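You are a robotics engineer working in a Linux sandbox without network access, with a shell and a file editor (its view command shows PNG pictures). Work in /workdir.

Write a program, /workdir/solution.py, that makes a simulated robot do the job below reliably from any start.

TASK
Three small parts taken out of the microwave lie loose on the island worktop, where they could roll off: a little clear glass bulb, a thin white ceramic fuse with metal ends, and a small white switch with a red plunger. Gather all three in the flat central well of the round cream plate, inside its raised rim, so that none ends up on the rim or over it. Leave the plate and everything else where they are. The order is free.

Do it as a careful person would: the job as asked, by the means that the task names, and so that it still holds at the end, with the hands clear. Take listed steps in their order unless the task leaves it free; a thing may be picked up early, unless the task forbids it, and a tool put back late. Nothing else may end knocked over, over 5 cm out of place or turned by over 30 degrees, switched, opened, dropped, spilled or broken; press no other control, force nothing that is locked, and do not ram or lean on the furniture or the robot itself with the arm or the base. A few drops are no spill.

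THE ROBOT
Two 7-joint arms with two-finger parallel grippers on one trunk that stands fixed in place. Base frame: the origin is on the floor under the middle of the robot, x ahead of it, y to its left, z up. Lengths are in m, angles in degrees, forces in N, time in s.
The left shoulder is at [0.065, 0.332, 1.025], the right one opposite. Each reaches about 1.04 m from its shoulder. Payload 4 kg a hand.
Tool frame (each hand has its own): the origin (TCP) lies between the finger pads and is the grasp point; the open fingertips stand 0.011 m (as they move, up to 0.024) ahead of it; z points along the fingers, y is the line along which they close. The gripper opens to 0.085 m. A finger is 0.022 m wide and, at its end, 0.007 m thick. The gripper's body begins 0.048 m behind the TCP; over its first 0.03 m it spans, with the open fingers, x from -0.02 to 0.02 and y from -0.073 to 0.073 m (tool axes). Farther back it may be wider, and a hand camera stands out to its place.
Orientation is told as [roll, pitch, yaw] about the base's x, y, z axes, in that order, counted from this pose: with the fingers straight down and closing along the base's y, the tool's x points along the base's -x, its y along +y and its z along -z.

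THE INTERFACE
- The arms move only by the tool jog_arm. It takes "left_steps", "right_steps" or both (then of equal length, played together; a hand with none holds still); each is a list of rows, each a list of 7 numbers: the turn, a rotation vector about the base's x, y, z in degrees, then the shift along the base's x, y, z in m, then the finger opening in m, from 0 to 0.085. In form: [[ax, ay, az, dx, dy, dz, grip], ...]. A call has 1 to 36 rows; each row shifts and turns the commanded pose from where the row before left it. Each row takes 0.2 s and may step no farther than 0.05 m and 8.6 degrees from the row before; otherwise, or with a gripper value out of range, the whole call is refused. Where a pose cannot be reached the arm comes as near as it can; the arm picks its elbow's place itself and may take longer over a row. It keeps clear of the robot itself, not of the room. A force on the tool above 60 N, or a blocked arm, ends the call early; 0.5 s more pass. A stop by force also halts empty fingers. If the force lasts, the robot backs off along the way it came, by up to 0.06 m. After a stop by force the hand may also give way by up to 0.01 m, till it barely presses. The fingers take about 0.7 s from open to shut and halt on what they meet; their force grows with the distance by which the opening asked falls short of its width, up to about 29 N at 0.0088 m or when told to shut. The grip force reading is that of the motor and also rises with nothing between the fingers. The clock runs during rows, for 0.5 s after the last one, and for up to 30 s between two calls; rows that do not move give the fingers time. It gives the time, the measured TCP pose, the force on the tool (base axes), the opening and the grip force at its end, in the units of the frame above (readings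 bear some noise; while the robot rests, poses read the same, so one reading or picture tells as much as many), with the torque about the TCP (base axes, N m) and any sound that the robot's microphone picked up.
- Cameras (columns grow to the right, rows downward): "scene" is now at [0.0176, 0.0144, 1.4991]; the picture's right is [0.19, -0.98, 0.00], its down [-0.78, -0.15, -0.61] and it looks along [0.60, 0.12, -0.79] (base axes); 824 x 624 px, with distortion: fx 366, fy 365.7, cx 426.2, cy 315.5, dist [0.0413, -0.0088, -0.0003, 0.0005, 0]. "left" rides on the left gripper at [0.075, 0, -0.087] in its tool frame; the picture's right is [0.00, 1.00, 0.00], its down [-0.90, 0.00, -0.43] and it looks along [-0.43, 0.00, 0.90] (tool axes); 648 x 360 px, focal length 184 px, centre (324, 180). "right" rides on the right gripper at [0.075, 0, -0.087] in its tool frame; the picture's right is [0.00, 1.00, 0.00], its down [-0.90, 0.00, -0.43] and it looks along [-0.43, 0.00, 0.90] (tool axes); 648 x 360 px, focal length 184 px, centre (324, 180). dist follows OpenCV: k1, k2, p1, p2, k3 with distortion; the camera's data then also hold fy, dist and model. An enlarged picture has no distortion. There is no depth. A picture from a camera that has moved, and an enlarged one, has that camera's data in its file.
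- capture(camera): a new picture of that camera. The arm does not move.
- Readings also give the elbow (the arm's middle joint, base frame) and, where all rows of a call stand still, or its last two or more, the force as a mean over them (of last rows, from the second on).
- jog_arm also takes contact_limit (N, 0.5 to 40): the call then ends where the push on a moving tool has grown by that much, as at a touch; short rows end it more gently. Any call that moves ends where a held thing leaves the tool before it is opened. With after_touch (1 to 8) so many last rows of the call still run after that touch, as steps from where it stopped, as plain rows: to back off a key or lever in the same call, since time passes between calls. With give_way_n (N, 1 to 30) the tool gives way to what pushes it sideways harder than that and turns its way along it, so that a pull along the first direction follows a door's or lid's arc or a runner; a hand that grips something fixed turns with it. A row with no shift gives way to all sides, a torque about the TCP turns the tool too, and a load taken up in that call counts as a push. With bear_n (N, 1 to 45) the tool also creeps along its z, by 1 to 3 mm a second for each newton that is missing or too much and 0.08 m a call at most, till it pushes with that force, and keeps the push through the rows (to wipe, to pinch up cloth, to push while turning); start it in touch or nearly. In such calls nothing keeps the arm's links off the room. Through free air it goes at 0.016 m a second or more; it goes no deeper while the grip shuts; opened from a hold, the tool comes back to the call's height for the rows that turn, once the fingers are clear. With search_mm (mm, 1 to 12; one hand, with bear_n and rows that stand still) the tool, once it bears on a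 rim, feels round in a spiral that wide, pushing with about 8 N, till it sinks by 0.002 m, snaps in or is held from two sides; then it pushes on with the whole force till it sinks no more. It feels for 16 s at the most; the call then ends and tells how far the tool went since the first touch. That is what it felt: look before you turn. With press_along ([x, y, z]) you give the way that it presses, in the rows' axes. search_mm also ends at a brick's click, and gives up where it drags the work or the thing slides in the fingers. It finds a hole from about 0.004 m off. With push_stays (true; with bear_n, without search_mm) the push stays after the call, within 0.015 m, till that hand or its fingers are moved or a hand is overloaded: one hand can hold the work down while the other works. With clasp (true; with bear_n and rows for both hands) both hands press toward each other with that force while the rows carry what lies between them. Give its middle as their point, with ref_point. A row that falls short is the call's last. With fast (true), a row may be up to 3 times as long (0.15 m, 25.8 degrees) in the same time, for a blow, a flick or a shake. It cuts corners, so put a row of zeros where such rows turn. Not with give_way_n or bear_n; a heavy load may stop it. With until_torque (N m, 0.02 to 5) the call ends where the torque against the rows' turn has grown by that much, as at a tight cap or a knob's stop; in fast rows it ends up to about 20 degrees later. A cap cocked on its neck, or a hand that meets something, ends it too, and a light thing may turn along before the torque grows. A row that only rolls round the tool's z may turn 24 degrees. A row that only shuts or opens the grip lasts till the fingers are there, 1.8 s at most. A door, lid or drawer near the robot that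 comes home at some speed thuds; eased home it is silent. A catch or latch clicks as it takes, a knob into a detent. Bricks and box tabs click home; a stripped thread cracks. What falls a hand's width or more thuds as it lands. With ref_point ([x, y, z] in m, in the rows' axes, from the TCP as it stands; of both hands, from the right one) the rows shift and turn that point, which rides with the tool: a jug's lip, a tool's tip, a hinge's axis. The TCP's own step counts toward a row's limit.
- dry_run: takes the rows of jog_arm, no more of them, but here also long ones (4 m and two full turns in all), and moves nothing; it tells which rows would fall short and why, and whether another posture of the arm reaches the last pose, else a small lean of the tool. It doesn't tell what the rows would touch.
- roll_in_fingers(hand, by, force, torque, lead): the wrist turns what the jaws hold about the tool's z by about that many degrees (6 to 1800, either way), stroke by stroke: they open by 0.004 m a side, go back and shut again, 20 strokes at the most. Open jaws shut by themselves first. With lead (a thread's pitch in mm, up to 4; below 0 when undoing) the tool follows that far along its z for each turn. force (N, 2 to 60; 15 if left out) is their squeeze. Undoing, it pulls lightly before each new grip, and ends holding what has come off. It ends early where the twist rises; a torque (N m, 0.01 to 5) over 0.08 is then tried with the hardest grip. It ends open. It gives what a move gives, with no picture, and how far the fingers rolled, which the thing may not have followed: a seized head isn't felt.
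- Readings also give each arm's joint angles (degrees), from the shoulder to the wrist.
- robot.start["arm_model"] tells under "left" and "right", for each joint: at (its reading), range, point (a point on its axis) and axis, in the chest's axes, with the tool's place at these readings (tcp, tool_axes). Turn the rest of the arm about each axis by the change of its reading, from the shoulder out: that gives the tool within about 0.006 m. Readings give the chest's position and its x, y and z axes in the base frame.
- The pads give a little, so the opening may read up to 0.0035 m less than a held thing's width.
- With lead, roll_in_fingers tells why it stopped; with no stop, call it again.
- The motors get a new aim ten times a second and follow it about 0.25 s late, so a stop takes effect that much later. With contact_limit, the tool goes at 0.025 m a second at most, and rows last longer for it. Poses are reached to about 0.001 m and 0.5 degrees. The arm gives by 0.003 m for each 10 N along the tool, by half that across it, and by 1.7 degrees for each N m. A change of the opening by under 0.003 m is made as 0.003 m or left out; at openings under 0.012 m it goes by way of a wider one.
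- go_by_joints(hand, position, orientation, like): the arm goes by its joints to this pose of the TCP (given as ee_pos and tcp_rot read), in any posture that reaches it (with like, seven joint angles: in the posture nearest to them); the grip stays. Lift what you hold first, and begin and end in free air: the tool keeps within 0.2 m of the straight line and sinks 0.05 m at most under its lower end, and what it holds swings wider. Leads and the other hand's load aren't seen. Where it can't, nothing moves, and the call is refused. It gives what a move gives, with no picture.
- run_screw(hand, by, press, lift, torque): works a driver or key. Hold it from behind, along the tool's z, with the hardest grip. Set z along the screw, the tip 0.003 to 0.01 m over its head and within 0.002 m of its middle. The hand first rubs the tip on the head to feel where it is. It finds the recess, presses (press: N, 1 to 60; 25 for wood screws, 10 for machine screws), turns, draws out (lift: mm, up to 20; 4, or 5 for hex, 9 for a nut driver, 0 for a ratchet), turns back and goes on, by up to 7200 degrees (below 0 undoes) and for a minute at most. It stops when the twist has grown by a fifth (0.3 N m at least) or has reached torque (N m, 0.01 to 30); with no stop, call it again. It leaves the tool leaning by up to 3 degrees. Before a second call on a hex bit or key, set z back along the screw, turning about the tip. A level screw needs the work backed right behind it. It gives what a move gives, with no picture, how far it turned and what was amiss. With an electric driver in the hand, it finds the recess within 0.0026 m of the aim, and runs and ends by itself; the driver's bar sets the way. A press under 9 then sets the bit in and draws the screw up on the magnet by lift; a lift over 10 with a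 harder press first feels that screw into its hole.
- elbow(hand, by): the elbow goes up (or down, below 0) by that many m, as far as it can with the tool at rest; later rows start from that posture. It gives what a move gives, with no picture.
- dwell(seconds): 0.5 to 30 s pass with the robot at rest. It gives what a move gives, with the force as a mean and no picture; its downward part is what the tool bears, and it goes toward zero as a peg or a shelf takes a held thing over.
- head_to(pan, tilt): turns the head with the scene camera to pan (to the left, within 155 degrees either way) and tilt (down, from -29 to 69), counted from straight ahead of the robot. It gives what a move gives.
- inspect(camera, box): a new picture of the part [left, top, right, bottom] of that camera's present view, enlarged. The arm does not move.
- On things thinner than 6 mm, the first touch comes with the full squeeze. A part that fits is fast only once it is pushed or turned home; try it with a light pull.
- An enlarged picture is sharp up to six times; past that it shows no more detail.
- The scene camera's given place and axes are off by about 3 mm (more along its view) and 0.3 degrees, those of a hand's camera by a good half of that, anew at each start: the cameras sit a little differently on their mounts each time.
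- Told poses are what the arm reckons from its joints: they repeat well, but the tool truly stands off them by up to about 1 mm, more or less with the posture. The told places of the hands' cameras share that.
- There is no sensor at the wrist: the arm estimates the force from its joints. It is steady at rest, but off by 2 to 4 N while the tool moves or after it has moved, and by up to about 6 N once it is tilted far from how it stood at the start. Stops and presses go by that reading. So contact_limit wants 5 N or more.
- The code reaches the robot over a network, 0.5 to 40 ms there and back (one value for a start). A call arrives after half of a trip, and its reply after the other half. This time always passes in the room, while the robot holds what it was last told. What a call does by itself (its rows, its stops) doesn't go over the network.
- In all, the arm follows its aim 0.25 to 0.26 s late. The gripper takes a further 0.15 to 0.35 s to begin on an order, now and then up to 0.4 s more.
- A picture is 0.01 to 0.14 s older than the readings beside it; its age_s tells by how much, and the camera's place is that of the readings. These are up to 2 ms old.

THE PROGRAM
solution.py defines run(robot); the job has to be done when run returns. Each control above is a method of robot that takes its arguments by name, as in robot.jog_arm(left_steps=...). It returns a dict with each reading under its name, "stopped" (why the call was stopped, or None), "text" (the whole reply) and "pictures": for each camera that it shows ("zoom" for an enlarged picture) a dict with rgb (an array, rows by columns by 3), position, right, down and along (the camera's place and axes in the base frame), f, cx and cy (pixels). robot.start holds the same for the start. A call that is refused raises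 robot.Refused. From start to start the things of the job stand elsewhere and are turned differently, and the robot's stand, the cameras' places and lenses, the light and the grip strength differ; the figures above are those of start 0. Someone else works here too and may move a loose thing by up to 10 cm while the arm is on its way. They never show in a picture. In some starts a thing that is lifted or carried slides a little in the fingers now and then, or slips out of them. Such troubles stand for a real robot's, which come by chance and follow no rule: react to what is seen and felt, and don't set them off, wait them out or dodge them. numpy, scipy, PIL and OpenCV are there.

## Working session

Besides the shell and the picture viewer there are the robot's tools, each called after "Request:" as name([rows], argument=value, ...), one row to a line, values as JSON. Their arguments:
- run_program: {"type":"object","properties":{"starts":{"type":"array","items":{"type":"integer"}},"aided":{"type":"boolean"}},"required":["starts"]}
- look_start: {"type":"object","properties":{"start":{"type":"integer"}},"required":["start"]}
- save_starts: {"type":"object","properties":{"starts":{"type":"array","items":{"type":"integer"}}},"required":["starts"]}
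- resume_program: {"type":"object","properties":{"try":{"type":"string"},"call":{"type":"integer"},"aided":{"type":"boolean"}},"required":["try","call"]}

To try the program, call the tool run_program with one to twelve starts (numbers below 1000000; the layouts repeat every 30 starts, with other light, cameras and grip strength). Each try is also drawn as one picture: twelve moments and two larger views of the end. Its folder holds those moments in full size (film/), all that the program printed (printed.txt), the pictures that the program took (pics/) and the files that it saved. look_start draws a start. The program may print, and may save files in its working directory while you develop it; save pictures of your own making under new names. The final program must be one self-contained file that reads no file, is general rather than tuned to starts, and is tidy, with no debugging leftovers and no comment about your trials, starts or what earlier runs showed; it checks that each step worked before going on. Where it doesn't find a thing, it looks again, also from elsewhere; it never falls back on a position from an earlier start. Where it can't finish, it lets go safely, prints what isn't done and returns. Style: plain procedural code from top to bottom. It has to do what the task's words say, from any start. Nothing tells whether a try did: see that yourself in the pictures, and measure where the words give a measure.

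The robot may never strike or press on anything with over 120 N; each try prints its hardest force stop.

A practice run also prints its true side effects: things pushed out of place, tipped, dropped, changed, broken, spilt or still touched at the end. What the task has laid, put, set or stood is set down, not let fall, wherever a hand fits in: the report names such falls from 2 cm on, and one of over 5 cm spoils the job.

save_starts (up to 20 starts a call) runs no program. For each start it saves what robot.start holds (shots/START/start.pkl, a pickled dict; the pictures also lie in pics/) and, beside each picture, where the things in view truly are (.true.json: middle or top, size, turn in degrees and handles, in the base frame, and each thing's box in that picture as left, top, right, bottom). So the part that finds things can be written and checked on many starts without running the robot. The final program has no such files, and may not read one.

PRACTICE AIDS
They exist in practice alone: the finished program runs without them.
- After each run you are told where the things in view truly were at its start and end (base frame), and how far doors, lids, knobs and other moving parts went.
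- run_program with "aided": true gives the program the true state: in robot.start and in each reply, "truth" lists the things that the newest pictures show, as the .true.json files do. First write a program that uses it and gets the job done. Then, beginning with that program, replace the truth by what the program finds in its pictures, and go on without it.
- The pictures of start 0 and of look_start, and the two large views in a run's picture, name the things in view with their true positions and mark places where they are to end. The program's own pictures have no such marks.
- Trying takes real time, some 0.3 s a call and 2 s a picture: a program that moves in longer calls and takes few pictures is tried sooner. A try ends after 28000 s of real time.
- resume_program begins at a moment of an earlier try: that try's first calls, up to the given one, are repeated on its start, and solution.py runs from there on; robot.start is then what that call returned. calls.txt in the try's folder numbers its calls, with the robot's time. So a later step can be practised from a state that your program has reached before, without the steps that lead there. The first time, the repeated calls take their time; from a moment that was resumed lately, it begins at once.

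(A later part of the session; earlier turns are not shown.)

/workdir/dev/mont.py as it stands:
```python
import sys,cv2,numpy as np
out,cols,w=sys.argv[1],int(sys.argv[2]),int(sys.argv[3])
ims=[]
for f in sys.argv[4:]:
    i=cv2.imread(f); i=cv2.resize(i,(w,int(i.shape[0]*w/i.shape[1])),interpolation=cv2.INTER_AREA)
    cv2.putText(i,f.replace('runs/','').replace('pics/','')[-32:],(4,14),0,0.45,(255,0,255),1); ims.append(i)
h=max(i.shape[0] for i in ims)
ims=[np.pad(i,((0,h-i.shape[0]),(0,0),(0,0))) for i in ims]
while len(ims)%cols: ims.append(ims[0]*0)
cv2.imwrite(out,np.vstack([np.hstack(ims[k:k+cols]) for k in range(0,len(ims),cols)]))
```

```bash
cd /workdir; ls runs runs/008_start3; cut -c1-260 runs/008_start3/log.txt
```

```text
runs:
003_start3
004_start3
005_start60
005_start61
005_start62
005_start63
005_start64
005_start65
005_start66
005_start67
005_start68
005_start69
005_start70
005_start71
006_start72
006_start73
006_start74
006_start75
006_start76
006_start77
006_start78
006_start79
006_start80
006_start81
006_start82
006_start83
007_start84
007_start85
007_start86
007_start87
007_start88
007_start89
008_start25
008_start3

runs/008_start3:
calls.txt
film
film.png
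log.txt
pics
printed.txt
shots.jsonl
solution.py
plate score 0.85, other 0.33
survey plate plate [ 0.6212 -0.0138] ERR [3.2 3.2] tilt None 
     switch [0.5826 0.2133 0.923 ] yaw 214 rest 0 score 0.66 ba0.94 br0.40 ou0.59 re0.72 wh0.69 ERR [2.6 6.3 0. ] tilt 0 dyaw 0 
     fuse [0.5551 0.259  0.9181] yaw 30 rest 0 score 0.75 ba0.95 me0.84 ou0.69 wh0.66 ERR [2.1 7.  0.1] tilt 0 dyaw 1 
     bulb [ 0.9173 -0.0547  0.941 ] yaw 6 rest 0 score 0.73 ba0.99 br0.66 ou0.62 wi0.96 ERR [5.3 3.3 0. ] tilt 0
  move left [0.5106 0.2349 1.0612] -56 10 err [ 0.4 -0.4 -0.1] J [-15.  19. -30.  85.   2.  72.  42.] F [-0.2, 0.2, -0.9] w 0.0704 0.1 t 36.9 None []
grip {'cost': -1.3715, 'hand': 'left', 'kind': 'ends', 'width': 0.036, 'opening': 0.05, 'position': [0.5836, 0.2119, 0.942], 'heading': -56.5, 'tilt': 10, 'hold': 0.811}
  move left [0.5788 0.2191 0.9912] -56 10 err [ 0.7  0.1 -0.3] J [ -9.  31. -27.  80.   7.  65.  40.] F [0.3, -0.2, -0.3] w 0.0704 0.0 t 39.0 None []
    tip -1 [ 2.99 -0.53] 0.44
    tip 1 [ 2.02 -0.26] 0.36
close look switch NOT SEEN (true {'name': 'white door switch', 'centre': [0.646, 0.168, 0.923], 'size': [0.036, 0.01, 0.016], 'yaw': -133.0, 'tilt': 0, 'foot_top_z': [0.915, 0.931]})
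  move left [0.4836 0.2399 1.1303] -56 10 err [ 0.1  0.3 -0.2] J [-16.  13. -30.  79.  -0.  82.  44.] F [2.2, -1.2, -0.7] w 0.0704 0.1 t 41.1 None []
plate score 0.85, other 0.33
survey plate plate [ 0.6212 -0.0138] ERR [3.2 3.2] tilt None 
     switch [0.6611 0.1675 0.923 ] yaw 230 rest 0 score 0.73 ba0.96 br0.71 ou0.64 re0.84 wh0.68 ERR [4.1 5.5 0. ] tilt 0 dyaw -0 
     fuse [0.5552 0.259  0.9181] yaw 30 rest 0 score 0.75 ba0.96 me0.83 ou0.69 wh0.67 ERR [2.2 7.  0.1] tilt 0 dyaw 0 
     bulb [ 0.9173 -0.0547  0.941 ] yaw 6 rest 0 score 0.73 ba0.99 br0.66 ou0.62 wi0.96 ERR [5.3 3.3 0. ] tilt 0
  move left [0.5883 0.1907 1.0612] -40 10 err [-0.1 -0.6 -0.3] J [ -4.  29. -28.  70.  10.  75.  19.] F [-1.2, 1.3, -1.1] w 0.0704 0.1 t 64.1 None []
grip {'cost': -1.4269, 'hand': 'left', 'kind': 'ends', 'width': 0.036, 'opening': 0.05, 'position': [0.6624, 0.1664, 0.942], 'heading': -40.5, 'tilt': 10, 'hold': 0.811}
  move left [0.6558 0.172  0.9912] -40 10 err [ 0.1 -0.  -0.6] J [  0.  41. -25.  62.  13.  71.  19.] F [-1.1, -0.2, 0.7] w 0.0704 0.1 t 66.2 None []
    tip -1 [ 3.11 -0.27] 0.45
    tip 1 [ 2.31 -0.18] 0.46
close look switch [0.6595 0.161  0.923 ] yaw 230 rest 0 score 0.75 ba0.90 br0.63 ou0.66 re0.89 wh0.81 ERR [ 2.5 -1.   0. ] tilt 0 dyaw 0
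grip {'cost': -1.4093, 'hand': 'left', 'kind': 'ends', 'width': 0.036, 'opening': 0.05, 'position': [0.6608, 0.1599, 0.942], 'heading': -40.0, 'tilt': 10, 'hold': 0.811}
  move left [0.6542 0.1655 0.9912] -40 10 err [ 0.   0.5 -0.1] J [  1.  40. -25.  62.  13.  71.  17.] F [0.2, 1.0, -0.7] w 0.0704 0.0 t 68.0 None []
    tip -1 [ 3.57 -0.36] 0.46
    tip 1 [ 2.85 -0.27] 0.47
close look switch [0.6596 0.1613 0.923 ] yaw 230 rest 0 score 0.74 ba0.88 br0.62 ou0.66 re0.90 wh0.81 ERR [ 2.6 -0.7  0. ] tilt 0 dyaw 0
  fingers 0.049999999999999996 0.0504 0.1 [0.4, 1.3, -0.5] None
  move left [0.6563 0.1641 0.9764] -40 10 err [-0.4  0.5 -0.8] J [  1.  41. -25.  64.  13.  68.  17.] F [0.3, -0.1, 2.1] w 0.0504 0.0 t 71.6 None []
  move left [0.6609 0.1602 0.942 ] -40 10 err [-0.1  0.8  0.1] J [  1.  44. -25.  66.  15.  64.  16.] F [1.0, -0.5, 0.8] w 0.0504 0.1 t 74.0 None []
  peek [('switch', [0.657, 0.162, 0.923], [-6.8, 1.7, 18.2], -130.0, 0)]
  fingers 0.028999999999999998 0.0364 18.4 [0.6, -0.5, 0.8] None
  peek [('switch', [0.658, 0.162, 0.924], [-5.7, 0.9, 17.0], -130.0, 3)]
  move left [0.6606 0.161  0.976 ] -40 10 err [-0.1  0.4  0.4] J [  1.  42. -26.  62.  14.  69.  17.] F [1.0, -0.2, -2.4] w 0.0364 19.1 t 77.2 None []
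  move left [0.6467 0.0764 0.976 ] -36 10 err [-0.2 -0.1 -0.3] J [ 12.  44. -23.  59.  15.  71.   5.] F [0.7, 0.3, 0.6] w 0.0364 18.7 t 79.0 None []
  move left [ 0.6328 -0.0081  0.976 ] -32 10 err [ 0.6  0.  -0.8] J [ 22.  47. -20.  51.  16.  74.  -6.] F [0.7, 1.5, 1.0] w 0.0364 18.1 t 80.7 None []
plate score 0.39, other 0.26
plate from hand plate [ 0.6198 -0.0174] ERR [ 1.8 -0.4] tilt None
  peek [('switch', [0.63, -0.007, 0.957], [-6.5, 1.0, 17.3], -122.0, 4)]
  move left [ 0.6328 -0.0056  0.9752] -32 10 err [-0.1  0.2  0. ] J [ 22.  47. -20.  52.  16.  74.  -6.] F [0.6, 0.4, 1.0] w 0.0364 18.4 t 81.8 None []
  move left [ 0.6328 -0.0056  0.954 ] -32 10 err [-0.2 -0.1  0.3] J [ 22.  47. -20.  54.  16.  70.  -6.] F [1.3, -0.5, 2.3] w 0.0364 18.6 t 83.5 None []
  move left [ 0.6328 -0.0056  0.9436] -32 10 err [ 0.  -0.1  4.4] J [ 22.  48. -20.  55.  16.  69.  -6.] F [1.2, -0.3, 2.4] w 0.0364 18.5 t 87.0 stopped in row 13 (left hand): the force on the tool changed by as much as was asked; the commanded pose now lies o
  peek [('switch', [0.63, -0.005, 0.93], [-5.8, 0.9, 17.3], -122.0, 3)]
  fingers 0.045 0.0456 0.0 [1.2, -0.6, 1.7] None
  move left [ 0.6328 -0.0057  0.9495] -32 10 err [ 0.   0.1 -0.7] J [ 22.  48. -20.  55.  16.  70.  -6.] F [1.3, -0.9, 1.0] w 0.0456 0.1 t 89.7 None []
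  move left [ 6.2470e-01 -8.0000e-04  1.0037e+00] -32 10 err [-0.1  0.1 -0.6] J [ 22.  45. -20.  51.  15.  77.  -5.] F [0.6, -0.4, -2.2] w 0.0456 0.0 t 91.6 None []
  peek [('switch', [0.63, -0.005, 0.929], [-6.1, 0.9, 74.2], -122.0, 0)]
  move left [0.5483 0.0445 1.1306] -32 10 err [-0.2  0.9 -0.2] J [ 20.  30. -22.  54.  12.  88.  -5.] F [1.8, -0.7, -2.0] w 0.0456 0.0 t 93.6 None []
plate score 0.85, other 0.33
survey plate plate [ 0.6212 -0.0138] ERR [3.2 3.2] tilt None 
     switch [ 0.6324 -0.0011  0.929 ] yaw 238 rest 0 score 0.70 ba0.92 br0.65 ou0.60 re0.85 wh0.72 ERR [2.4 3.9 0. ] tilt 0 dyaw -0 
     fuse [0.5552 0.259  0.9181] yaw 30 rest 0 score 0.74 ba0.95 me0.83 ou0.68 wh0.66 ERR [2.2 7.  0.1] tilt 0 dyaw 0 
     bulb [ 0.9173 -0.0547  0.941 ] yaw 6 rest 0 score 0.73 ba0.99 br0.66 ou0.63 wi0.96 ERR [5.3 3.3 0. ] tilt 0
  move left [0.486  0.2693 1.06  ] 30 0 err [ 0.4 -0.7 -0.3] J [ -5.  18. -18.  84.   6.  79. -43.] F [0.2, 0.3, 0.8] w 0.0704 0.0 t 118.5 None []
grip {'cost': -0.7152, 'hand': 'left', 'kind': 'sides', 'width': 0.0063, 'opening': 0.0203, 'position': [0.5552, 0.259, 0.94], 'heading': 29.5, 'tilt': 0, 'hold': 0.4912}
  move left [0.5552 0.259  0.99  ] 30 0 err [ 0.2 -0.7 -0.7] J [ -3.  30. -18.  79.   9.  73. -45.] F [-1.3, -0.2, 1.2] w 0.0704 0.1 t 120.6 None []
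    tip -1 [3.75 0.6 ] 0.23
close look fuse [0.5542 0.253  0.9181] yaw 29 rest 0 score 0.75 ba0.99 me0.74 ou0.67 wh0.85 ERR [1.2 1.  0.1] tilt 0 dyaw 0
grip {'cost': -0.688, 'hand': 'left', 'kind': 'sides', 'width': 0.0063, 'opening': 0.0203, 'position': [0.5542, 0.253, 0.94], 'heading': 29.0, 'tilt': 0, 'hold': 0.4912}
  move left [0.5542 0.253  0.99  ] 29 0 err [-0.5 -0.6 -0.8] J [ -2.  30. -18.  79.   9.  73. -46.] F [0.3, 0.6, 0.2] w 0.0704 0.1 t 122.4 None []
    tip -1 [3.75 0.6 ] 0.14
close look fuse [0.5544 0.2528 0.9181] yaw 29 rest 0 score 0.76 ba0.99 me0.78 ou0.67 wh0.85 ERR [1.4 0.8 0.1] tilt 0 dyaw 0
  fingers 0.0203 0.0208 0.1 [0.5, 0.6, 0.1] None
  move left [0.5544 0.2528 0.975 ] 29 0 err [-0.2 -0.5 -0.6] J [ -2.  30. -18.  81.  10.  70. -46.] F [0.7, -0.8, 1.4] w 0.0208 0.1 t 126.7 None []
  move left [0.5544 0.2528 0.943 ] 29 0 err [ 0.1 -0.7 -1.7] J [ -2.  32. -17.  84.  10.  65. -46.] F [0.5, -0.7, 1.7] w 0.0208 0.1 t 129.0 None []
  move left [0.5544 0.2528 0.936 ] 29 0 err [ 0.4 -0.1  3.5] J [ -2.  32. -17.  84.  10.  65. -46.] F [0.4, -0.7, 2.4] w 0.0208 0.0 t 131.2 stopped in row 7 (left hand): the force on the tool changed by as much as was asked; the commanded pose now lies on the 
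  peek [('fuse', [0.553, 0.252, 0.918], [-2.0, -0.3, 21.5], -151.0, 0)]
  fingers 0.0 0.0064 25.4 [0.7, -1.0, 1.5] None
  peek [('fuse', [0.553, 0.251, 0.919], [-2.4, 0.4, 20.6], -151.0, 15)]
  move left [0.5548 0.2525 0.974 ] 29 0 err [-1.1 -0.1  0.1] J [ -2.  30. -17.  81.   9.  70. -46.] F [0.3, -0.6, -1.8] w 0.0064 25.5 t 134.6 None []
  move left [0.5724 0.1161 0.974 ] -24 0 err [-0.7 -0.2 -0.5] J [  8.  40. -28.  67.  18.  77. -11.] F [0.7, 1.1, -0.9] w 0.0064 25.5 t 137.5 None []
  move left [ 0.59   -0.0204  0.974 ] -77 0 err [-0.9  0.2 -0.6] J [ 22.  54. -37.  42.  29.  90.  31.] F [0.2, 1.0, -1.0] w 0.0064 25.6 t 140.5 None []
plate score 0.43, other 0.23
plate from hand plate [ 0.6204 -0.0175] ERR [ 2.4 -0.5] tilt None
  peek [('switch', [0.63, -0.005, 0.929], [-6.0, -43.3, 44.3], -122.0, 0), ('fuse', [0.588, -0.02, 0.953], [-0.5, 1.0, 20.4], 103.0, 15)]
  move left [ 0.59   -0.0179  0.9734] -77 0 err [-0.2  0.4  0.6] J [ 22.  54. -37.  43.  29.  90.  32.] F [0.2, -0.8, -1.1] w 0.0064 25.9 t 141.5 None []
  move left [ 0.59   -0.0179  0.9514] -77 0 err [-0.6  0.2 -0.6] J [ 21.  54. -37.  46.  29.  87.  31.] F [1.2, -0.7, 0.6] w 0.0064 25.6 t 143.3 None []
  move left [ 0.59   -0.0179  0.9427] -77 0 err [-0.5 -0.   3. ] J [ 21.  54. -37.  47.  29.  86.  30.] F [0.7, 0.1, 4.7] w 0.0064 25.2 t 146.0 None []
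  move left [ 0.59   -0.0179  0.939 ] -77 0 err [-0.5  0.1  6.7] J [ 21.  54. -37.  47.  29.  86.  30.] F [1.1, -0.2, 0.7] w 0.0064 25.8 t 147.8 stopped in row 6 (left hand): the force on the tool changed by as much as was asked; the commanded pose now lies on
  peek [('switch', [0.63, -0.005, 0.929], [-3.6, -42.4, 16.6], -122.0, 0), ('fuse', [0.588, -0.017, 0.925], [-1.1, 1.3, 20.7], 103.0, 15)]
  fingers 0.0153 0.016 0.0 [1.5, -0.4, 0.0] None
  move left [ 0.5895 -0.0178  0.9473] -77 0 err [-0.5 -0.1 -0.5] J [ 21.  54. -37.  46.  29.  86.  30.] F [1.4, -0.3, -0.7] w 0.016 0.0 t 150.5 None []
  move left [ 0.5896 -0.0177  1.0023] -77 0 err [-0.5 -0.5  0.3] J [ 23.  53. -36.  38.  28.  95.  33.] F [-0.5, -0.3, -1.3] w 0.016 0.0 t 152.4 None []
  peek [('fuse', [0.588, -0.018, 0.924], [-0.6, 1.0, 78.6], 103.0, 18)]
  move left [0.5153 0.0317 1.1297] -77 0 err [-0.4 -0.  -0.3] J [ 19.  38. -38.  43.  23. 104.  32.] F [1.2, -0.7, -2.2] w 0.016 0.1 t 154.4 None []
plate score 0.84, other 0.32
survey plate plate [ 0.6212 -0.0138] ERR [3.2 3.2] tilt None 
     switch [ 0.6324 -0.0012  0.929 ] yaw 238 rest 0 score 0.70 ba0.93 br0.65 ou0.60 re0.85 wh0.72 ERR [2.4 3.8 0. ] tilt 0 dyaw -0 
     fuse [ 0.5903 -0.014   0.9241] yaw 102 rest 0 score 0.76 ba0.97 me0.81 ou0.65 wh0.93 ERR [2.3 4.  0.1] tilt 18 dyaw -0 
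     bulb [ 0.9171 -0.0547  0.941 ] yaw 6 rest 0 score 0.73 ba0.99 br0.66 ou0.62 wi0.96 ERR [5.1 3.3 0. ] tilt 0
  move right [ 0.8031 -0.0891  1.0561] 15 50 err [-0.1 -0.3  0. ] J [ 10.  38. -17.  73.  36.  23. -32.] F [-0.2, 1.2, -1.7] w 0.0704 0.0 t 183.6 None []
grip {'cost': -1.2761, 'hand': 'right', 'kind': 'sides', 'width': 0.022, 'opening': 0.036, 'position': [0.9067, -0.0575, 0.954], 'heading': 15, 'tilt': 50, 'hold': 0.9426}
  move right [ 0.8697 -0.0674  0.9861] 15 50 err [-0.8 -0.5 -0.6] J [ 13.  51. -15.  61.  37.  22. -31.] F [1.0, 0.7, 1.2] w 0.07 0.1 t 185.8 None []
    tip -1 [-1.89  1.74] 0.35
    tip 1 [-2.05  1.74] 0.38
close look bulb [ 0.9132 -0.058   0.941 ] yaw -6 rest 0 score 0.61 ba0.98 br0.59 ou0.47 wi0.85 ERR [ 1.2 -0.   0. ] tilt 0
grip {'cost': -1.2765, 'hand': 'right', 'kind': 'sides', 'width': 0.022, 'opening': 0.036, 'position': [0.9028, -0.0608, 0.954], 'heading': 15, 'tilt': 50, 'hold': 0.9426}
  move right [ 0.8658 -0.0707  0.9861] 15 50 err [-0.3 -0.9 -0.2] J [ 12.  50. -15.  62.  37.  21. -31.] F [-0.3, 1.6, 0.8] w 0.0704 0.0 t 187.4 None []
    tip -1 [-1.5   1.18] 0.43
    tip 1 [-1.9   1.26] 0.39
close look bulb [ 0.9128 -0.0581  0.941 ] yaw -2 rest 0 score 0.62 ba0.98 br0.59 ou0.48 wi0.87 ERR [ 0.8 -0.1  0. ] tilt 0
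  fingers 0.036 0.036 0.0 [0.0, 1.7, 0.7] None
  move right [ 0.8765 -0.0679  0.9764] 15 50 err [-0.5  0.2  0.3] J [ 12.  52. -15.  60.  37.  22. -30.] F [0.4, 0.1, -0.7] w 0.0364 0.1 t 191.2 None []
  move right [ 0.9024 -0.0609  0.954 ] 15 50 err [-0.4  0.4 -0.4] J [ 13.  58. -16.  53.  36.  23. -28.] F [-1.3, -0.5, -1.4] w 0.036 0.0 t 193.6 None []
  peek [('bulb', [0.912, -0.058, 0.941], [-3.1, 0.1, 16.0], -143.0, 0)]
  fingers 0.015 0.022 15.6 [-1.2, -0.6, -1.3] None
  peek [('bulb', [0.912, -0.058, 0.941], [-3.0, -0.0, 16.0], -143.0, 1)]
  move right [ 0.902  -0.0606  0.988 ] 15 50 err [-0.1 -0.5  0.6] J [ 12.  56. -18.  50.  35.  28. -25.] F [1.1, 0.5, 0.4] w 0.022 16.0 t 197.0 None []
  move right [ 0.7546 -0.0565  0.988 ] 22 50 err [-0.8 -0.1  0.7] J [ 15.  37. -10.  87.  37.   8. -33.] F [-0.5, -2.4, 0.1] w 0.022 15.9 t 199.5 None []
  move right [ 0.6072 -0.0524  0.988 ] 30 50 err [-1.3  0.4  0.2] J [ 28.  22.   4. 114.  36.  -8. -33.] F [1.4, -0.2, 0.3] w 0.022 15.5 t 202.0 None []
plate score 0.38, other 0.20
plate from hand plate [ 0.6182 -0.0159] ERR [0.2 1.1] tilt None
  peek [('switch', [0.63, -0.005, 0.929], [-17.1, -29.2, 71.8], -122.0, 0), ('fuse', [0.588, -0.018, 0.924], [-48.5, -38.5, 42.0], 103.0, 18), ('bulb', [0.616, -0.047, 0.976], [-2.1, 0.6, 16.5], -129.0, 1)]
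  move right [ 0.6085 -0.0511  0.9882] 30 50 err [ 0.8 -0.6 -0.7] J [ 25.  22.   0. 113.  38.  -7. -34.] F [0.0, 0.1, 2.0] w 0.022 16.3 t 203.1 None []
  move right [ 0.6085 -0.0511  0.9667] 30 50 err [0.5 0.6 0.4] J [ 33.  25.  10. 115.  36. -12. -34.] F [-0.6, -0.4, -0.8] w 0.022 16.2 t 204.8 None []
  move right [ 0.6085 -0.0511  0.9556] 30 50 err [0.6 0.4 4.1] J [ 34.  26.  12. 116.  34. -14. -34.] F [1.8, 1.3, 2.0] w 0.022 15.7 t 208.0 stopped in row 13 (right hand): the force on the tool changed by as much as was asked; the commanded pose now lies on t
  peek [('switch', [0.63, -0.005, 0.929], [2.6, -29.5, 50.9], -122.0, 0), ('fuse', [0.588, -0.018, 0.924], [-28.8, -38.9, 21.2], 103.0, 18), ('bulb', [0.619, -0.046, 0.947], [-2.7, 0.8, 16.5], -129.0, 0)]
  fingers 0.031 0.0308 0.1 [1.7, 1.2, 1.5] None
  move right [ 0.6091 -0.0507  0.9612] 30 50 err [ 0.1 -0.2 -0.5] J [ 34.  26.  11. 116.  34. -14. -34.] F [0.8, 0.3, 0.8] w 0.0308 0.1 t 210.7 None []
  move right [ 0.5724 -0.0715  0.9965] 30 50 err [-0.5 -0.5  0.6] J [ 30.  17.   7. 121.  38. -10. -35.] F [-0.8, 1.8, -0.7] w 0.0308 0.1 t 212.6 None []
  peek [('bulb', [0.619, -0.046, 0.947], [-4.1, 0.5, 73.4], -129.0, 0)]
  move right [ 0.4895 -0.1138  1.1294] 30 50 err [-0.1 -0.5  0.1] J [ -82.   14. -116.  117.   36.   22.  -28.] F [-0.4, 1.2, -1.1] w 0.0308 0.0 t 215.8 None []
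plate score 0.84, other 0.33
survey plate plate [ 0.6212 -0.0138] ERR [3.2 3.2] tilt None 
     switch [ 0.6325 -0.0012  0.929 ] yaw 236 rest 0 score 0.70 ba0.94 br0.67 ou0.59 re0.86 wh0.73 ERR [2.5 3.8 0. ] tilt 0 dyaw -2 
     fuse [ 0.5902 -0.0137  0.9241] yaw 102 rest 0 score 0.76 ba0.97 me0.80 ou0.64 wh0.93 ERR [2.2 4.3 0.1] tilt 18 dyaw -1 
     bulb [ 0.6201 -0.0424  0.947 ] yaw 6 rest 0 score 0.71 ba0.99 br0.65 ou0.59 wi0.94 ERR [1.1 3.6 0. ] tilt 0
END t 222.6 failures []
```

View /workdir/runs/008_start3/film.png

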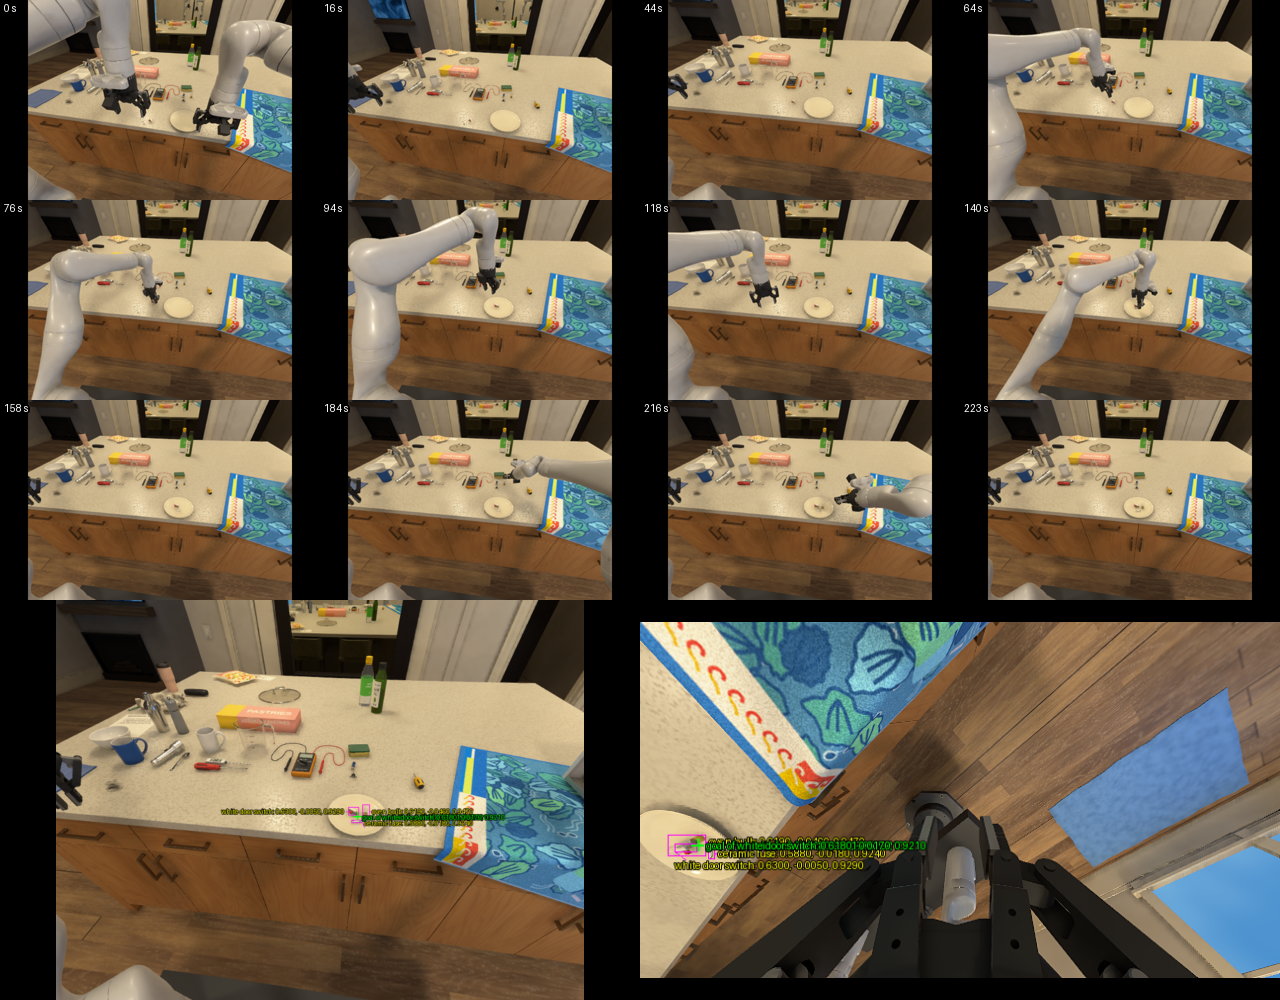

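```bash
cd /workdir; grep -v "^  move" runs/008_start25/log.txt | cut -c1-230; cat runs/008_start25/printed.txt; grep "^  move" runs/008_start25/log.txt | sed 's/.*J \(\[[^]]*\]\).* t \([0-9.]*\).*/\2 \1/' | tr '\n' ';'
```

```text
plate score 0.79, other 0.41
survey plate plate [ 0.7812 -0.0088] ERR [-4.8  7.2] tilt None 
     switch [0.9332 0.4209 0.923 ] yaw 20 rest 0 score 0.73 ba0.97 br0.41 ou0.66 re0.78 wh0.89 ERR [-8.8  2.9  0. ] tilt 0 dyaw 0 
     fuse [0.7935 0.1372 0.9181] yaw 142 rest 0 score 0.73 ba0.96 me0.79 ou0.61 wh0.92 
     bulb [ 0.961  -0.1092  0.941 ] yaw 3 rest 0 score 0.71 ba0.99 br0.62 ou0.60 wi0.96 ERR [-9.   8.8  0. ] tilt 0
grip {'cost': 0.0381, 'hand': 'left', 'kind': 'beside the plunger', 'width': 0.01, 'opening': 0.024, 'position': [0.9076, 0.4118, 0.9466], 'heading': 19.5, 'tilt': 45, 'hold': 0.5221}
    tip -1 [1.16 1.  ] 0.39
    tip 1 [0.39 1.  ] 0.44
close look switch [0.9431 0.4185 0.923 ] yaw 19 rest 0 score 0.64 ba0.93 br0.07 ou0.61 re0.53 wh0.91 ERR [1.1 0.5 0. ] tilt 0 dyaw 0
grip {'cost': 0.0422, 'hand': 'left', 'kind': 'beside the plunger', 'width': 0.01, 'opening': 0.024, 'position': [0.9175, 0.4097, 0.9466], 'heading': 19.0, 'tilt': 45, 'hold': 0.5221}
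    tip -1 [0.85 1.08] 0.38
    tip 1 [-0.08  1.08] 0.44
close look switch NOT SEEN (true {'name': 'white door switch', 'centre': [0.942, 0.418, 0.923], 'size': [0.036, 0.01, 0.016], 'yaw': 19.0, 'tilt': 0, 'foot_top_z': [0.915, 0.931]})
plate score 0.79, other 0.41
survey plate plate [ 0.78   -0.0088] ERR [-6.   7.2] tilt None 
     switch [0.9331 0.4208 0.923 ] yaw 20 rest 0 score 0.73 ba0.98 br0.37 ou0.66 re0.77 wh0.90 ERR [-8.9  2.8  0. ] tilt 0 dyaw 0 
     fuse [0.7934 0.1373 0.9181] yaw 142 rest 0 score 0.74 ba0.96 me0.80 ou0.62 wh0.91 
     bulb [ 0.9609 -0.1092  0.941 ] yaw 2 rest 0 score 0.70 ba0.99 br0.62 ou0.59 wi0.96 ERR [-9.1  8.8  0. ] tilt 0
grip {'cost': 0.0381, 'hand': 'left', 'kind': 'beside the plunger', 'width': 0.01, 'opening': 0.024, 'position': [0.9075, 0.4117, 0.9466], 'heading': 19.5, 'tilt': 45, 'hold': 0.5221}
    tip -1 [0.7  1.39] 0.39
    tip 1 [-0.08  1.39] 0.45
close look switch [0.9439 0.4184 0.923 ] yaw 19 rest 0 score 0.66 ba0.94 br0.07 ou0.64 re0.52 wh0.92 ERR [1.9 0.4 0. ] tilt 0 dyaw 0
grip {'cost': 0.0423, 'hand': 'left', 'kind': 'beside the plunger', 'width': 0.01, 'opening': 0.024, 'position': [0.9182, 0.4096, 0.9466], 'heading': 19.0, 'tilt': 45, 'hold': 0.5221}
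    tip -1 [1.16 1.  ] 0.37
    tip 1 [0.39 1.01] 0.44
close look switch [0.9435 0.4185 0.923 ] yaw 19 rest 0 score 0.65 ba0.93 br0.06 ou0.66 re0.47 wh0.92 ERR [1.5 0.5 0. ] tilt 0 dyaw 0
  fingers 0.024 0.0245 0.0 [0.7, 1.8, 1.4] None
  peek [('switch', [0.942, 0.418, 0.923], [1.3, 0.7, 35.2], 19.0, 0)]
  fingers 0.003 0.0105 16.6 [-0.2, 0.4, 0.9] None
  peek [('switch', [0.942, 0.419, 0.923], [1.4, -0.4, 35.5], 20.0, 1)]
plate score 0.39, other 0.21
plate from hand plate [ 0.7879 -0.0161] ERR [ 1.9 -0.1] tilt None
  peek [('switch', [0.807, 0.009, 0.955], [-0.5, -0.5, 36.3], -25.0, 6)]
  peek [('switch', [0.804, 0.004, 0.929], [1.1, -0.7, 35.6], -25.0, 0)]
  fingers 0.019 0.0195 0.1 [0.2, -0.7, -1.1] None
  peek []
plate score 0.79, other 0.41
survey plate plate [ 0.7812 -0.0088] ERR [-4.8  7.2] tilt None 
     switch [0.7991 0.0099 0.929 ] yaw 336 rest 0 score 0.69 ba0.92 br0.59 ou0.59 re0.82 wh0.79 ERR [-4.9  5.9  0. ] tilt 0 dyaw 2 
     fuse [0.7934 0.1373 0.9181] yaw 142 rest 0 score 0.73 ba0.96 me0.80 ou0.60 wh0.91 ERR [-4.6  5.3  0.1] tilt 0 dyaw 1 
     bulb [ 0.961  -0.1091  0.941 ] yaw 3 rest 0 score 0.71 ba0.99 br0.62 ou0.60 wi0.96 ERR [-9.   8.9  0. ] tilt 0
grip {'cost': -0.0137, 'hand': 'left', 'kind': 'sides', 'width': 0.0063, 'opening': 0.0203, 'position': [0.7898, 0.1401, 0.9423], 'heading': -38.0, 'tilt': 25, 'hold': 0.2289}
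    tip -1 [-0.44  1.41] 0.43
    tip 1 [-1.06  1.33] 0.44
close look fuse [0.7993 0.1302 0.9181] yaw 142 rest 0 score 0.72 ba0.99 me0.72 ou0.60 wh0.88 ERR [ 1.3 -1.8  0.1] tilt 0 dyaw 0
grip {'cost': 0.0812, 'hand': 'left', 'kind': 'sides', 'width': 0.0063, 'opening': 0.0203, 'position': [0.7975, 0.1316, 0.942], 'heading': -38.5, 'tilt': 30, 'hold': 0.2018}
    tip -1 [-0.36  1.16] 0.41
    tip 1 [-1.16  1.25] 0.40
close look fuse [0.7989 0.1303 0.9181] yaw 141 rest 0 score 0.72 ba0.98 me0.72 ou0.60 wh0.91 ERR [ 0.9 -1.7  0.1] tilt 0 dyaw 0
  fingers 0.0203 0.0205 0.0 [1.0, 0.2, 1.7] None
  peek [('fuse', [0.798, 0.132, 0.918], [-10.7, 0.0, 20.4], 141.0, 0)]
  fingers 0.0 0.0065 24.5 [1.4, -0.2, 4.7] None
  peek [('fuse', [0.798, 0.132, 0.918], [-11.0, -0.5, 20.3], 141.0, 9)]
plate score 0.44, other 0.21
plate from hand plate [ 0.7867 -0.0182] ERR [ 0.7 -2.2] tilt None
  peek [('switch', [0.804, 0.004, 0.929], [-8.4, -46.0, 50.8], -26.0, 0), ('fuse', [0.756, -0.008, 0.954], [-10.6, 0.4, 20.5], 124.0, 6)]
  peek [('switch', [0.804, 0.004, 0.929], [4.5, -47.5, 24.0], -26.0, 0), ('fuse', [0.757, -0.01, 0.924], [-10.8, -0.8, 20.8], 124.0, 6)]
  fingers 0.0153 0.0161 0.0 [-0.9, 0.4, 0.5] None
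  peek [('fuse', [0.757, -0.01, 0.924], [-11.8, 0.2, 77.4], 124.0, 18)]
plate score 0.79, other 0.41
survey plate plate [ 0.7812 -0.0088] ERR [-4.8  7.2] tilt None 
     switch [0.7991 0.0099 0.929 ] yaw 336 rest 0 score 0.69 ba0.92 br0.58 ou0.59 re0.82 wh0.80 ERR [-4.9  5.9  0. ] tilt 0 dyaw 2 
     fuse [ 0.7532 -0.0029  0.9241] yaw 126 rest 0 score 0.77 ba0.94 me0.84 ou0.67 wh0.93 ERR [-3.8  7.1  0.1] tilt 18 dyaw 2 
     bulb [ 0.9609 -0.1091  0.941 ] yaw 3 rest 0 score 0.71 ba0.99 br0.62 ou0.60 wi0.96 ERR [-9.1  8.9  0. ] tilt 0
grip {'cost': -1.1909, 'hand': 'right', 'kind': 'sides', 'width': 0.022, 'opening': 0.036, 'position': [0.9493, -0.1122, 0.9537], 'heading': 15, 'tilt': 55, 'hold': 0.9271}
    tip -1 [-1.18  2.76] 0.24
close look bulb [ 0.9682 -0.1184  0.941 ] yaw 6 rest 0 score 0.66 ba0.99 br0.68 ou0.51 wi0.92 ERR [-1.8 -0.4  0. ] tilt 0
grip {'cost': -1.1749, 'hand': 'right', 'kind': 'sides', 'width': 0.022, 'opening': 0.036, 'position': [0.9567, -0.1215, 0.9537], 'heading': 15, 'tilt': 55, 'hold': 0.9271}
    tip -1 [-1.03  3.32] 0.44
    tip 1 [-0.32  3.48] 0.38
close look bulb [ 0.9727 -0.1178  0.941 ] yaw -2 rest 0 score 0.66 ba0.99 br0.72 ou0.50 wi0.91 ERR [2.7 0.2 0. ] tilt 0
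grip {'cost': -1.131, 'hand': 'right', 'kind': 'sides', 'width': 0.022, 'opening': 0.036, 'position': [0.9611, -0.1209, 0.9537], 'heading': 15, 'tilt': 55, 'hold': 0.9271}
    tip -1 [-1.56  3.43] 0.24
close look bulb [ 0.9717 -0.1177  0.941 ] yaw -7 rest 0 score 0.63 ba0.98 br0.65 ou0.48 wi0.90 ERR [1.7 0.3 0. ] tilt 0
  fingers 0.036 0.036 0.0 [0.6, -0.5, -2.0] None
  peek [('bulb', [0.97, -0.118, 0.941], [-4.5, 0.1, 15.3], 55.0, 0)]
  fingers 0.015 0.0217 19.1 [2.2, -0.3, -1.4] None
  peek [('bulb', [0.97, -0.118, 0.941], [-5.2, -0.4, 15.6], 56.0, 0)]
plate score 0.36, other 0.19
plate from hand plate [ 0.7896 -0.0123] ERR [3.6 3.7] tilt None
  peek [('bulb', [0.79, -0.048, 0.974], [-5.3, -1.1, 15.3], 64.0, 0)]
  peek [('switch', [0.804, 0.004, 0.929], [-0.7, -37.4, 53.6], -26.0, 0), ('fuse', [0.757, -0.01, 0.924], [-32.7, -43.3, 16.5], 124.0, 18), ('bulb', [0.788, -0.043, 0.947], [-5.0, -0.7, 15.9], 64.0, 0)]
  fingers 0.031 0.0316 0.0 [2.8, -0.5, -1.9] None
  peek [('bulb', [0.788, -0.043, 0.947], [-6.1, -0.6, 71.2], 64.0, 0)]
plate score 0.78, other 0.41
survey plate plate [ 0.7812 -0.0088] ERR [-4.8  7.2] tilt None 
     switch [0.7991 0.0099 0.929 ] yaw 336 rest 0 score 0.69 ba0.93 br0.58 ou0.59 re0.81 wh0.80 ERR [-4.9  5.9  0. ] tilt 0 dyaw 2 
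     fuse [ 0.7532 -0.003   0.9241] yaw 126 rest 0 score 0.77 ba0.93 me0.83 ou0.66 wh0.93 ERR [-3.8  7.   0.1] tilt 18 dyaw 2 
     bulb [ 0.7824 -0.0364  0.947 ] yaw 8 rest 0 score 0.71 ba0.99 br0.55 ou0.63 wi0.95 ERR [-5.6  6.6  0. ] tilt 0
END t 230.0 failures []
37.0 [ -1.  35.  -2.  74.  30.  32. -40.];39.1 [ -1.  48.  -1.  62.  29.  30. -39.];40.9 [ -1.  49.  -2.  59.  29.  32. -38.];43.6 [ -4.  29.  -8.  69.  27.  42. -34.];68.3 [ -0.  35.  -2.  73.  29.  32. -40.];70.5 [ -1.  48.  -2.  62.  30.  31. -40.];72.3 [ -1.  49.  -3.  59.  30.  32. -39.];76.3 [ -2.  51.  -4.  57.  30.  32. -38.];78.6 [ -3.  56.  -4.  50.  29.  33. -36.];81.9 [ -3.  55.  -6.  47.  28.  37. -34.];85.0 [  4.  45. -12.  69.  32.  24. -30.];88.1 [ 11.  45. -22.  72.  32.  23. -20.];89.1 [ 12.  45. -21.  72.  32.  22. -21.];90.8 [ 13.  46. -19.  74.  33.  19. -23.];93.3 [ 13.  46. -18.  74.  33.  18. -23.];95.9 [ 14.  46. -18.  75.  33.  17. -23.];98.5 [ 13.  46. -18.  74.  33.  19. -23.];100.4 [ 11.  39. -20.  81.  32.  20. -22.];102.4 [  1.  21. -32.  85.  21.  33. -14.];130.4 [ -6.  37. -29.  61.   8.  62.  22.];132.6 [ -1.  49. -26.  50.  10.  60.  22.];134.6 [ -4.  48. -28.  57.   9.  51.  24.];139.2 [ -3.  49. -28.  57.   9.  50.  24.];141.3 [ -1.  53. -27.  55.  10.  49.  24.];143.6 [ -2.  53. -27.  56.  10.  48.  24.];147.3 [ -1.  51. -27.  52.   9.  53.  24.];149.0 [  4.  53. -29.  49.  10.  55.  27.];150.7 [  9.  55. -30.  44.  10.  59.  31.];151.8 [ 10.  55. -30.  44.  10.  59.  30.];153.5 [  9.  56. -30.  47.  10.  56.  31.];156.6 [  8.  56. -32.  48.  12.  54.  30.];158.4 [  8.  56. -32.  48.  12.  54.  30.];161.1 [  9.  56. -32.  47.  12.  55.  30.];163.0 [  6.  51. -33.  49.  11.  58.  30.];165.1 [ -0.  35. -36.  56.   6.  68.  29.];193.3 [  5.  40. -14.  74.  29.  13. -21.];195.4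 [  7.  53. -13.  60.  29.  13. -20.];196.9 [  6.  54. -15.  59.  29.  14. -18.];198.6 [  5.  55. -16.  57.  29.  15. -17.];202.2 [  5.  57. -17.  54.  30.  16. -17.];204.5 [  6.  63. -20.  45.  30.  20. -14.];207.8 [  6.  62. -21.  42.  29.  24. -12.];209.7 [ 10.  49. -12.  69.  30.   9. -21.];211.6 [ 16.  40.  -6.  86.  28.  -0. -24.];212.6 [ 17.  40.  -5.  86.  28.  -0. -24.];214.4 [ 19.  41.  -2.  88.  27.  -4. -24.];217.2 [ 20.  42.  -0.  89.  26.  -6. -24.];219.9 [ 20.  41.  -0.  89.  26.  -6. -24.];221.8 [ 20.  34.  -0.  96.  26.  -6. -24.];223.9 [ -2.  14. -27. 101.  22.  12. -17.];
```

View /workdir/runs/008_start25/film.png

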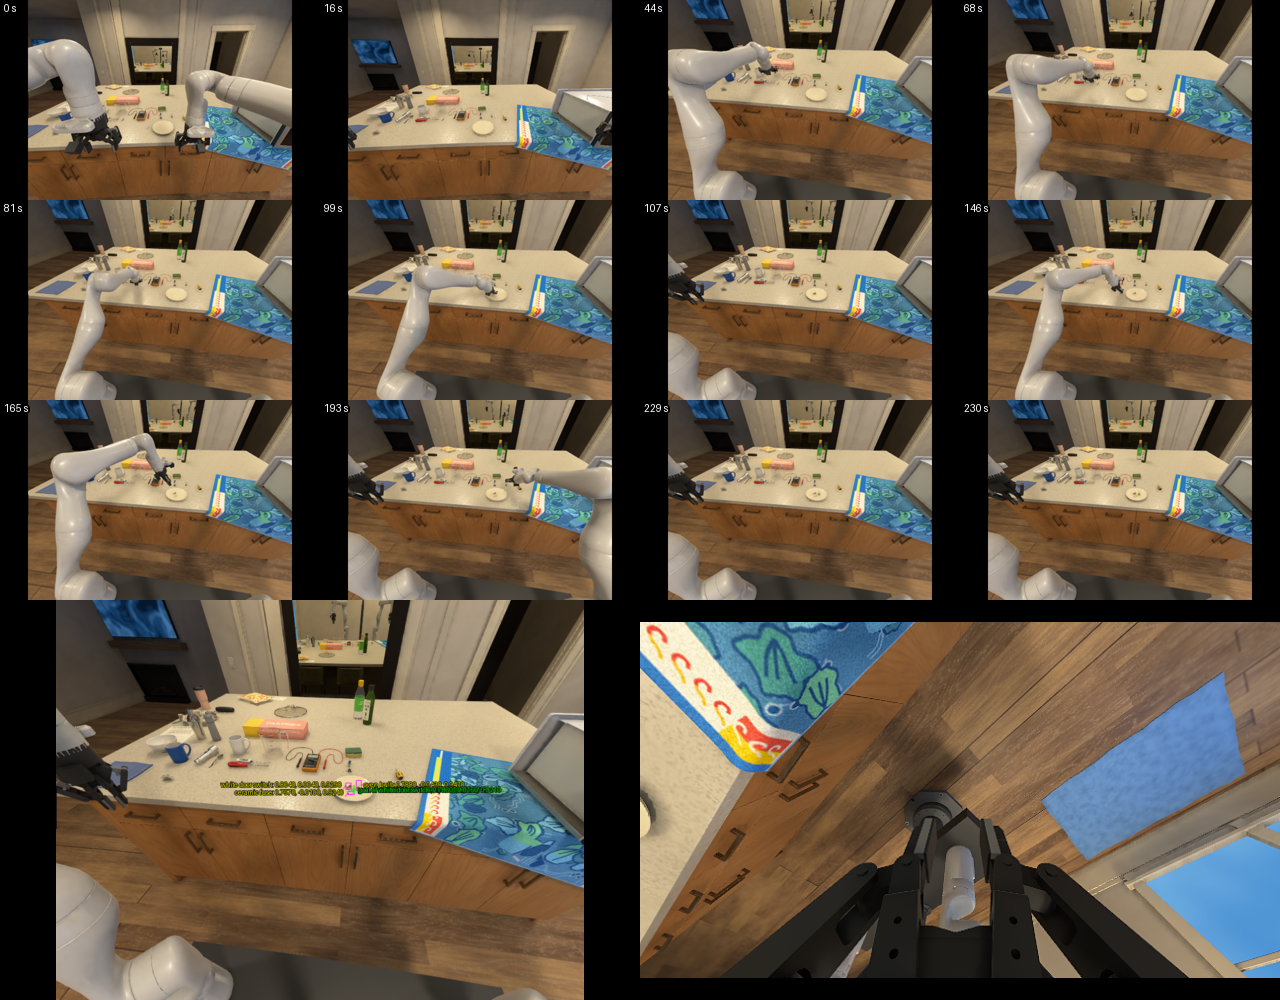

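```bash
cd /workdir; ls runs/008_start25/pics | head -40; cat dev/show.py dev/ortho.py dev/test_head.py; head -c 600 runs/008_start25/shots.jsonl
```

```text
000_left.json
000_left.png
000_right.json
000_right.png
000_scene.json
000_scene.png
006_scene.json
006_scene.png
007_zoom.json
007_zoom.png
008_zoom.json
008_zoom.png
009_zoom.json
009_zoom.png
010_zoom.json
010_zoom.png
011_zoom.json
011_zoom.png
012_zoom.json
012_zoom.png
013_zoom.json
013_zoom.png
014_zoom.json
014_zoom.png
018_left.json
018_left.png
019_zoom.json
019_zoom.png
021_left.json
021_left.png
022_zoom.json
022_zoom.png
027_scene.json
027_scene.png
028_zoom.json
028_zoom.png
029_zoom.json
029_zoom.png
030_zoom.json
030_zoom.png
import sys,glob,json,time,numpy as np
sys.path.insert(0,'/workdir/dev')
from ortho import load
exec(open('/workdir/src/10_models.py').read()+open('/workdir/src/20_vision.py').read())
L=json.load(open('/workdir/dev/layouts.json'))
def overlay(view,part,k=2):
    im=cv2.resize(view['rgb'],None,fx=k,fy=k,interpolation=cv2.INTER_CUBIC)[...,::-1].copy()
    for s in SOLIDS[part['name']]:
        h=cv2.convexHull(((project(view,placed(s[1],part))+0.5)*k-0.5).astype('f4'))
        cv2.polylines(im,[np.rint(h*16).astype('i4')],True,(255,0,0),1,cv2.LINE_AA,4)
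    return im
def strip(p,part,keys,size=130):
    v=close_up(p,part['centre'],300); a=150-size//2; c=lambda i,k=1:i[a*k:(a+size)*k,a*k:(a+size)*k]
    ims=[c(overlay(v,part,2),2)]+[cv2.resize(cv2.cvtColor((c(v['looks'][k])*255).astype('u1'),cv2.COLOR_GRAY2BGR),None,fx=2,fy=2) for k in keys]
    return np.hstack(ims)
if __name__=='__main__':
    rows=[]
    for s in (60,72,75,76,80,87,88,84):
        T=L[str(s%30)]; best=None
        for f in sorted(glob.glob(f'/workdir/runs/00[5-7]_start{s}/pics/*zoom.png')):
            p=load(f); u,v=project(p,T['fuse'][0]); m=min(u,v,824-u,626-v)
            if best is None or m>best[0]: best=(m,p)
        p=best[1]; v=close_up(p,np.array(T['fuse'][0]))
        g=max(((rate(v,lay('fuse',0,T['fuse'][0][0]+dx*MM,T['fuse'][0][1]+dy*MM,T['fuse'][1],None)),dx,dy) for dx in range(-13,14) for dy in range(-12,13)))
        r=lay('fuse',0,T['fuse'][0][0]+g[1]*MM,T['fuse'][0][1]+g[2]*MM,T['fuse'][1],None); print(s,g,match(v,r))
        rows.append(strip(p,r,['metal','white']))
    cv2.imwrite('/tmp/a.png',np.vstack([np.hstack(rows[i:i+2]) for i in range(0,len(rows),2)]))
import sys,glob,json,cv2,numpy as np
def load(f):
    p=json.load(open(f.replace('.png','.json'))); p={k:(np.array(v) if isinstance(v,list) else v) for k,v in p.items()}
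    p['rgb']=cv2.imread(f)[...,::-1].copy(); return p
def ortho(d,s=0.002):
    X,Y=np.meshgrid(np.arange(1.1,0.46,-s),np.arange(0.6,-0.38,-s),indexing='ij')
    P=np.stack([X,Y,X*0+0.915],-1); out=np.zeros(P.shape,np.uint8)
    for f in sorted(glob.glob(d+'/pics/*zoom.png'))[:8]:
        p=load(f); D=P-p['position']; z=D@p['along']; u=p['f']*(D@p['right'])/z+p['cx']; v=p['f']*(D@p['down'])/z+p['cy']
        m=(u>0)&(v>0)&(u<823)&(v<623)
        im=cv2.remap(cv2.GaussianBlur(p['rgb'],(0,0),1.2),u.astype('f4'),v.astype('f4'),1); out[m]=im[m]
    return out[...,::-1].copy()
if __name__=='__main__':
    ims=[]
    for s in range(int(sys.argv[1]),int(sys.argv[2])):
        d=glob.glob(f'runs/00[5-7]_start{s}')[0]; i=ortho(d); cv2.putText(i,str(s%30),(4,20),0,0.7,(255,0,255),2); ims.append(i)
    cv2.imwrite(sys.argv[3],np.vstack([np.hstack(ims[k:k+3]) for k in range(0,len(ims),3)]))
import sys,glob,json,time,numpy as np
sys.path.insert(0,'/workdir/dev')
from ortho import load
exec(open('/workdir/src/10_models.py').read()+open('/workdir/src/20_vision.py').read())
L=json.load(open('/workdir/dev/layouts.json'))
def one(s):
    T=L[str(s%30)]; out=[]; t=time.time()
    pics=[load(f) for f in sorted(glob.glob(f'/workdir/runs/00[5-7]_start{s}/pics/*zoom.png'))]
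    for p in pics: p['maps']=looks(p['rgb'])
    for name in sys.argv[1].split(','):
        true=[];false=[];n=0
        for p in pics:
            for px in spots(p,p['maps'],name):
                n+=1
                r=fit(p,name,px,np.array(T['plate'][0][:2]))
                if 'name' not in r: continue
                (true if np.linalg.norm(r['centre']-T[name][0])<0.016 else false).append(r)
        f=lambda r:'%.2f r%d '%(r['score'],r['rest'])+' '.join('%s%.2f'%(k[:2],v) for k,v in sorted(r['match'].items()))
        line=f'{s} {name} n={n} '
        if true:
            r=max(true,key=lambda r:r['score']); m=180 if name=='fuse' else 360
            line+=f(r)+' e=%s dy=%.0f'%(np.round((r['centre']-T[name][0])[:2]*1000),0 if name=='bulb' else (r['yaw']-T[name][1]+m/2)%m-m/2)
        else: line+='MISSED'
        if false:
            r=max(false,key=lambda r:r['score']); line+=' | '+f(r)+str(np.round(r['centre'][:2],2))
        out.append(line+' t=%.0f'%(time.time()-t))
    return '\n'.join(out)
if __name__=='__main__':
    import multiprocessing as mp
    cv2.setNumThreads(1)
    with mp.Pool(2) as P:
        for o in P.imap(one,range(60,90)): print(o,flush=True)
{"cam": "scene", "kind": "scene", "f": 310.6, "cx": 426.2, "cy": 315.5, "position": [0.027, 0.01, 1.513], "truth": [{"name": "oven bulb", "centre": [0.97, -0.118, 0.941], "size": [0.022, 0.022, 0.052], "yaw": 55.0, "tilt": 0, "foot_top_z": [0.915, 0.967]}, {"name": "side plate", "top": [0.786, -0.016, 0.921], "size": [0.117, 0.117], "yaw": -100.0}, {"name": "white door switch", "centre": [0.942, 0.418, 0.923], "size": [0.036, 0.01, 0.016], "yaw": 19.0, "tilt": 0, "foot_top_z": [0.915, 0.931]}], "r": {"left_ee_pos": [0.3501, 0.6002, 1.1702], "left_tcp_rot": [-0.2, 0.0, -137.1], "left_opening": 
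```

```bash
cd /workdir; python3 dev/mont.py /tmp/a.png 2 648 runs/008_start25/pics/0{18_left,19_zoom,21_left,22_zoom}.png; cat runs/008_start25/calls.txt | sed -n '15,24p' | cut -c1-150
```

```text
15 39.1 s capture
16 39.1 s inspect
17 40.9 s jog_arm
18 40.9 s capture
19 40.9 s inspect
20 43.6 s jog_arm
21 47.1 s go_by_joints
22 48.1 s head_to
23 48.1 s capture
24 48.2 s inspect
```

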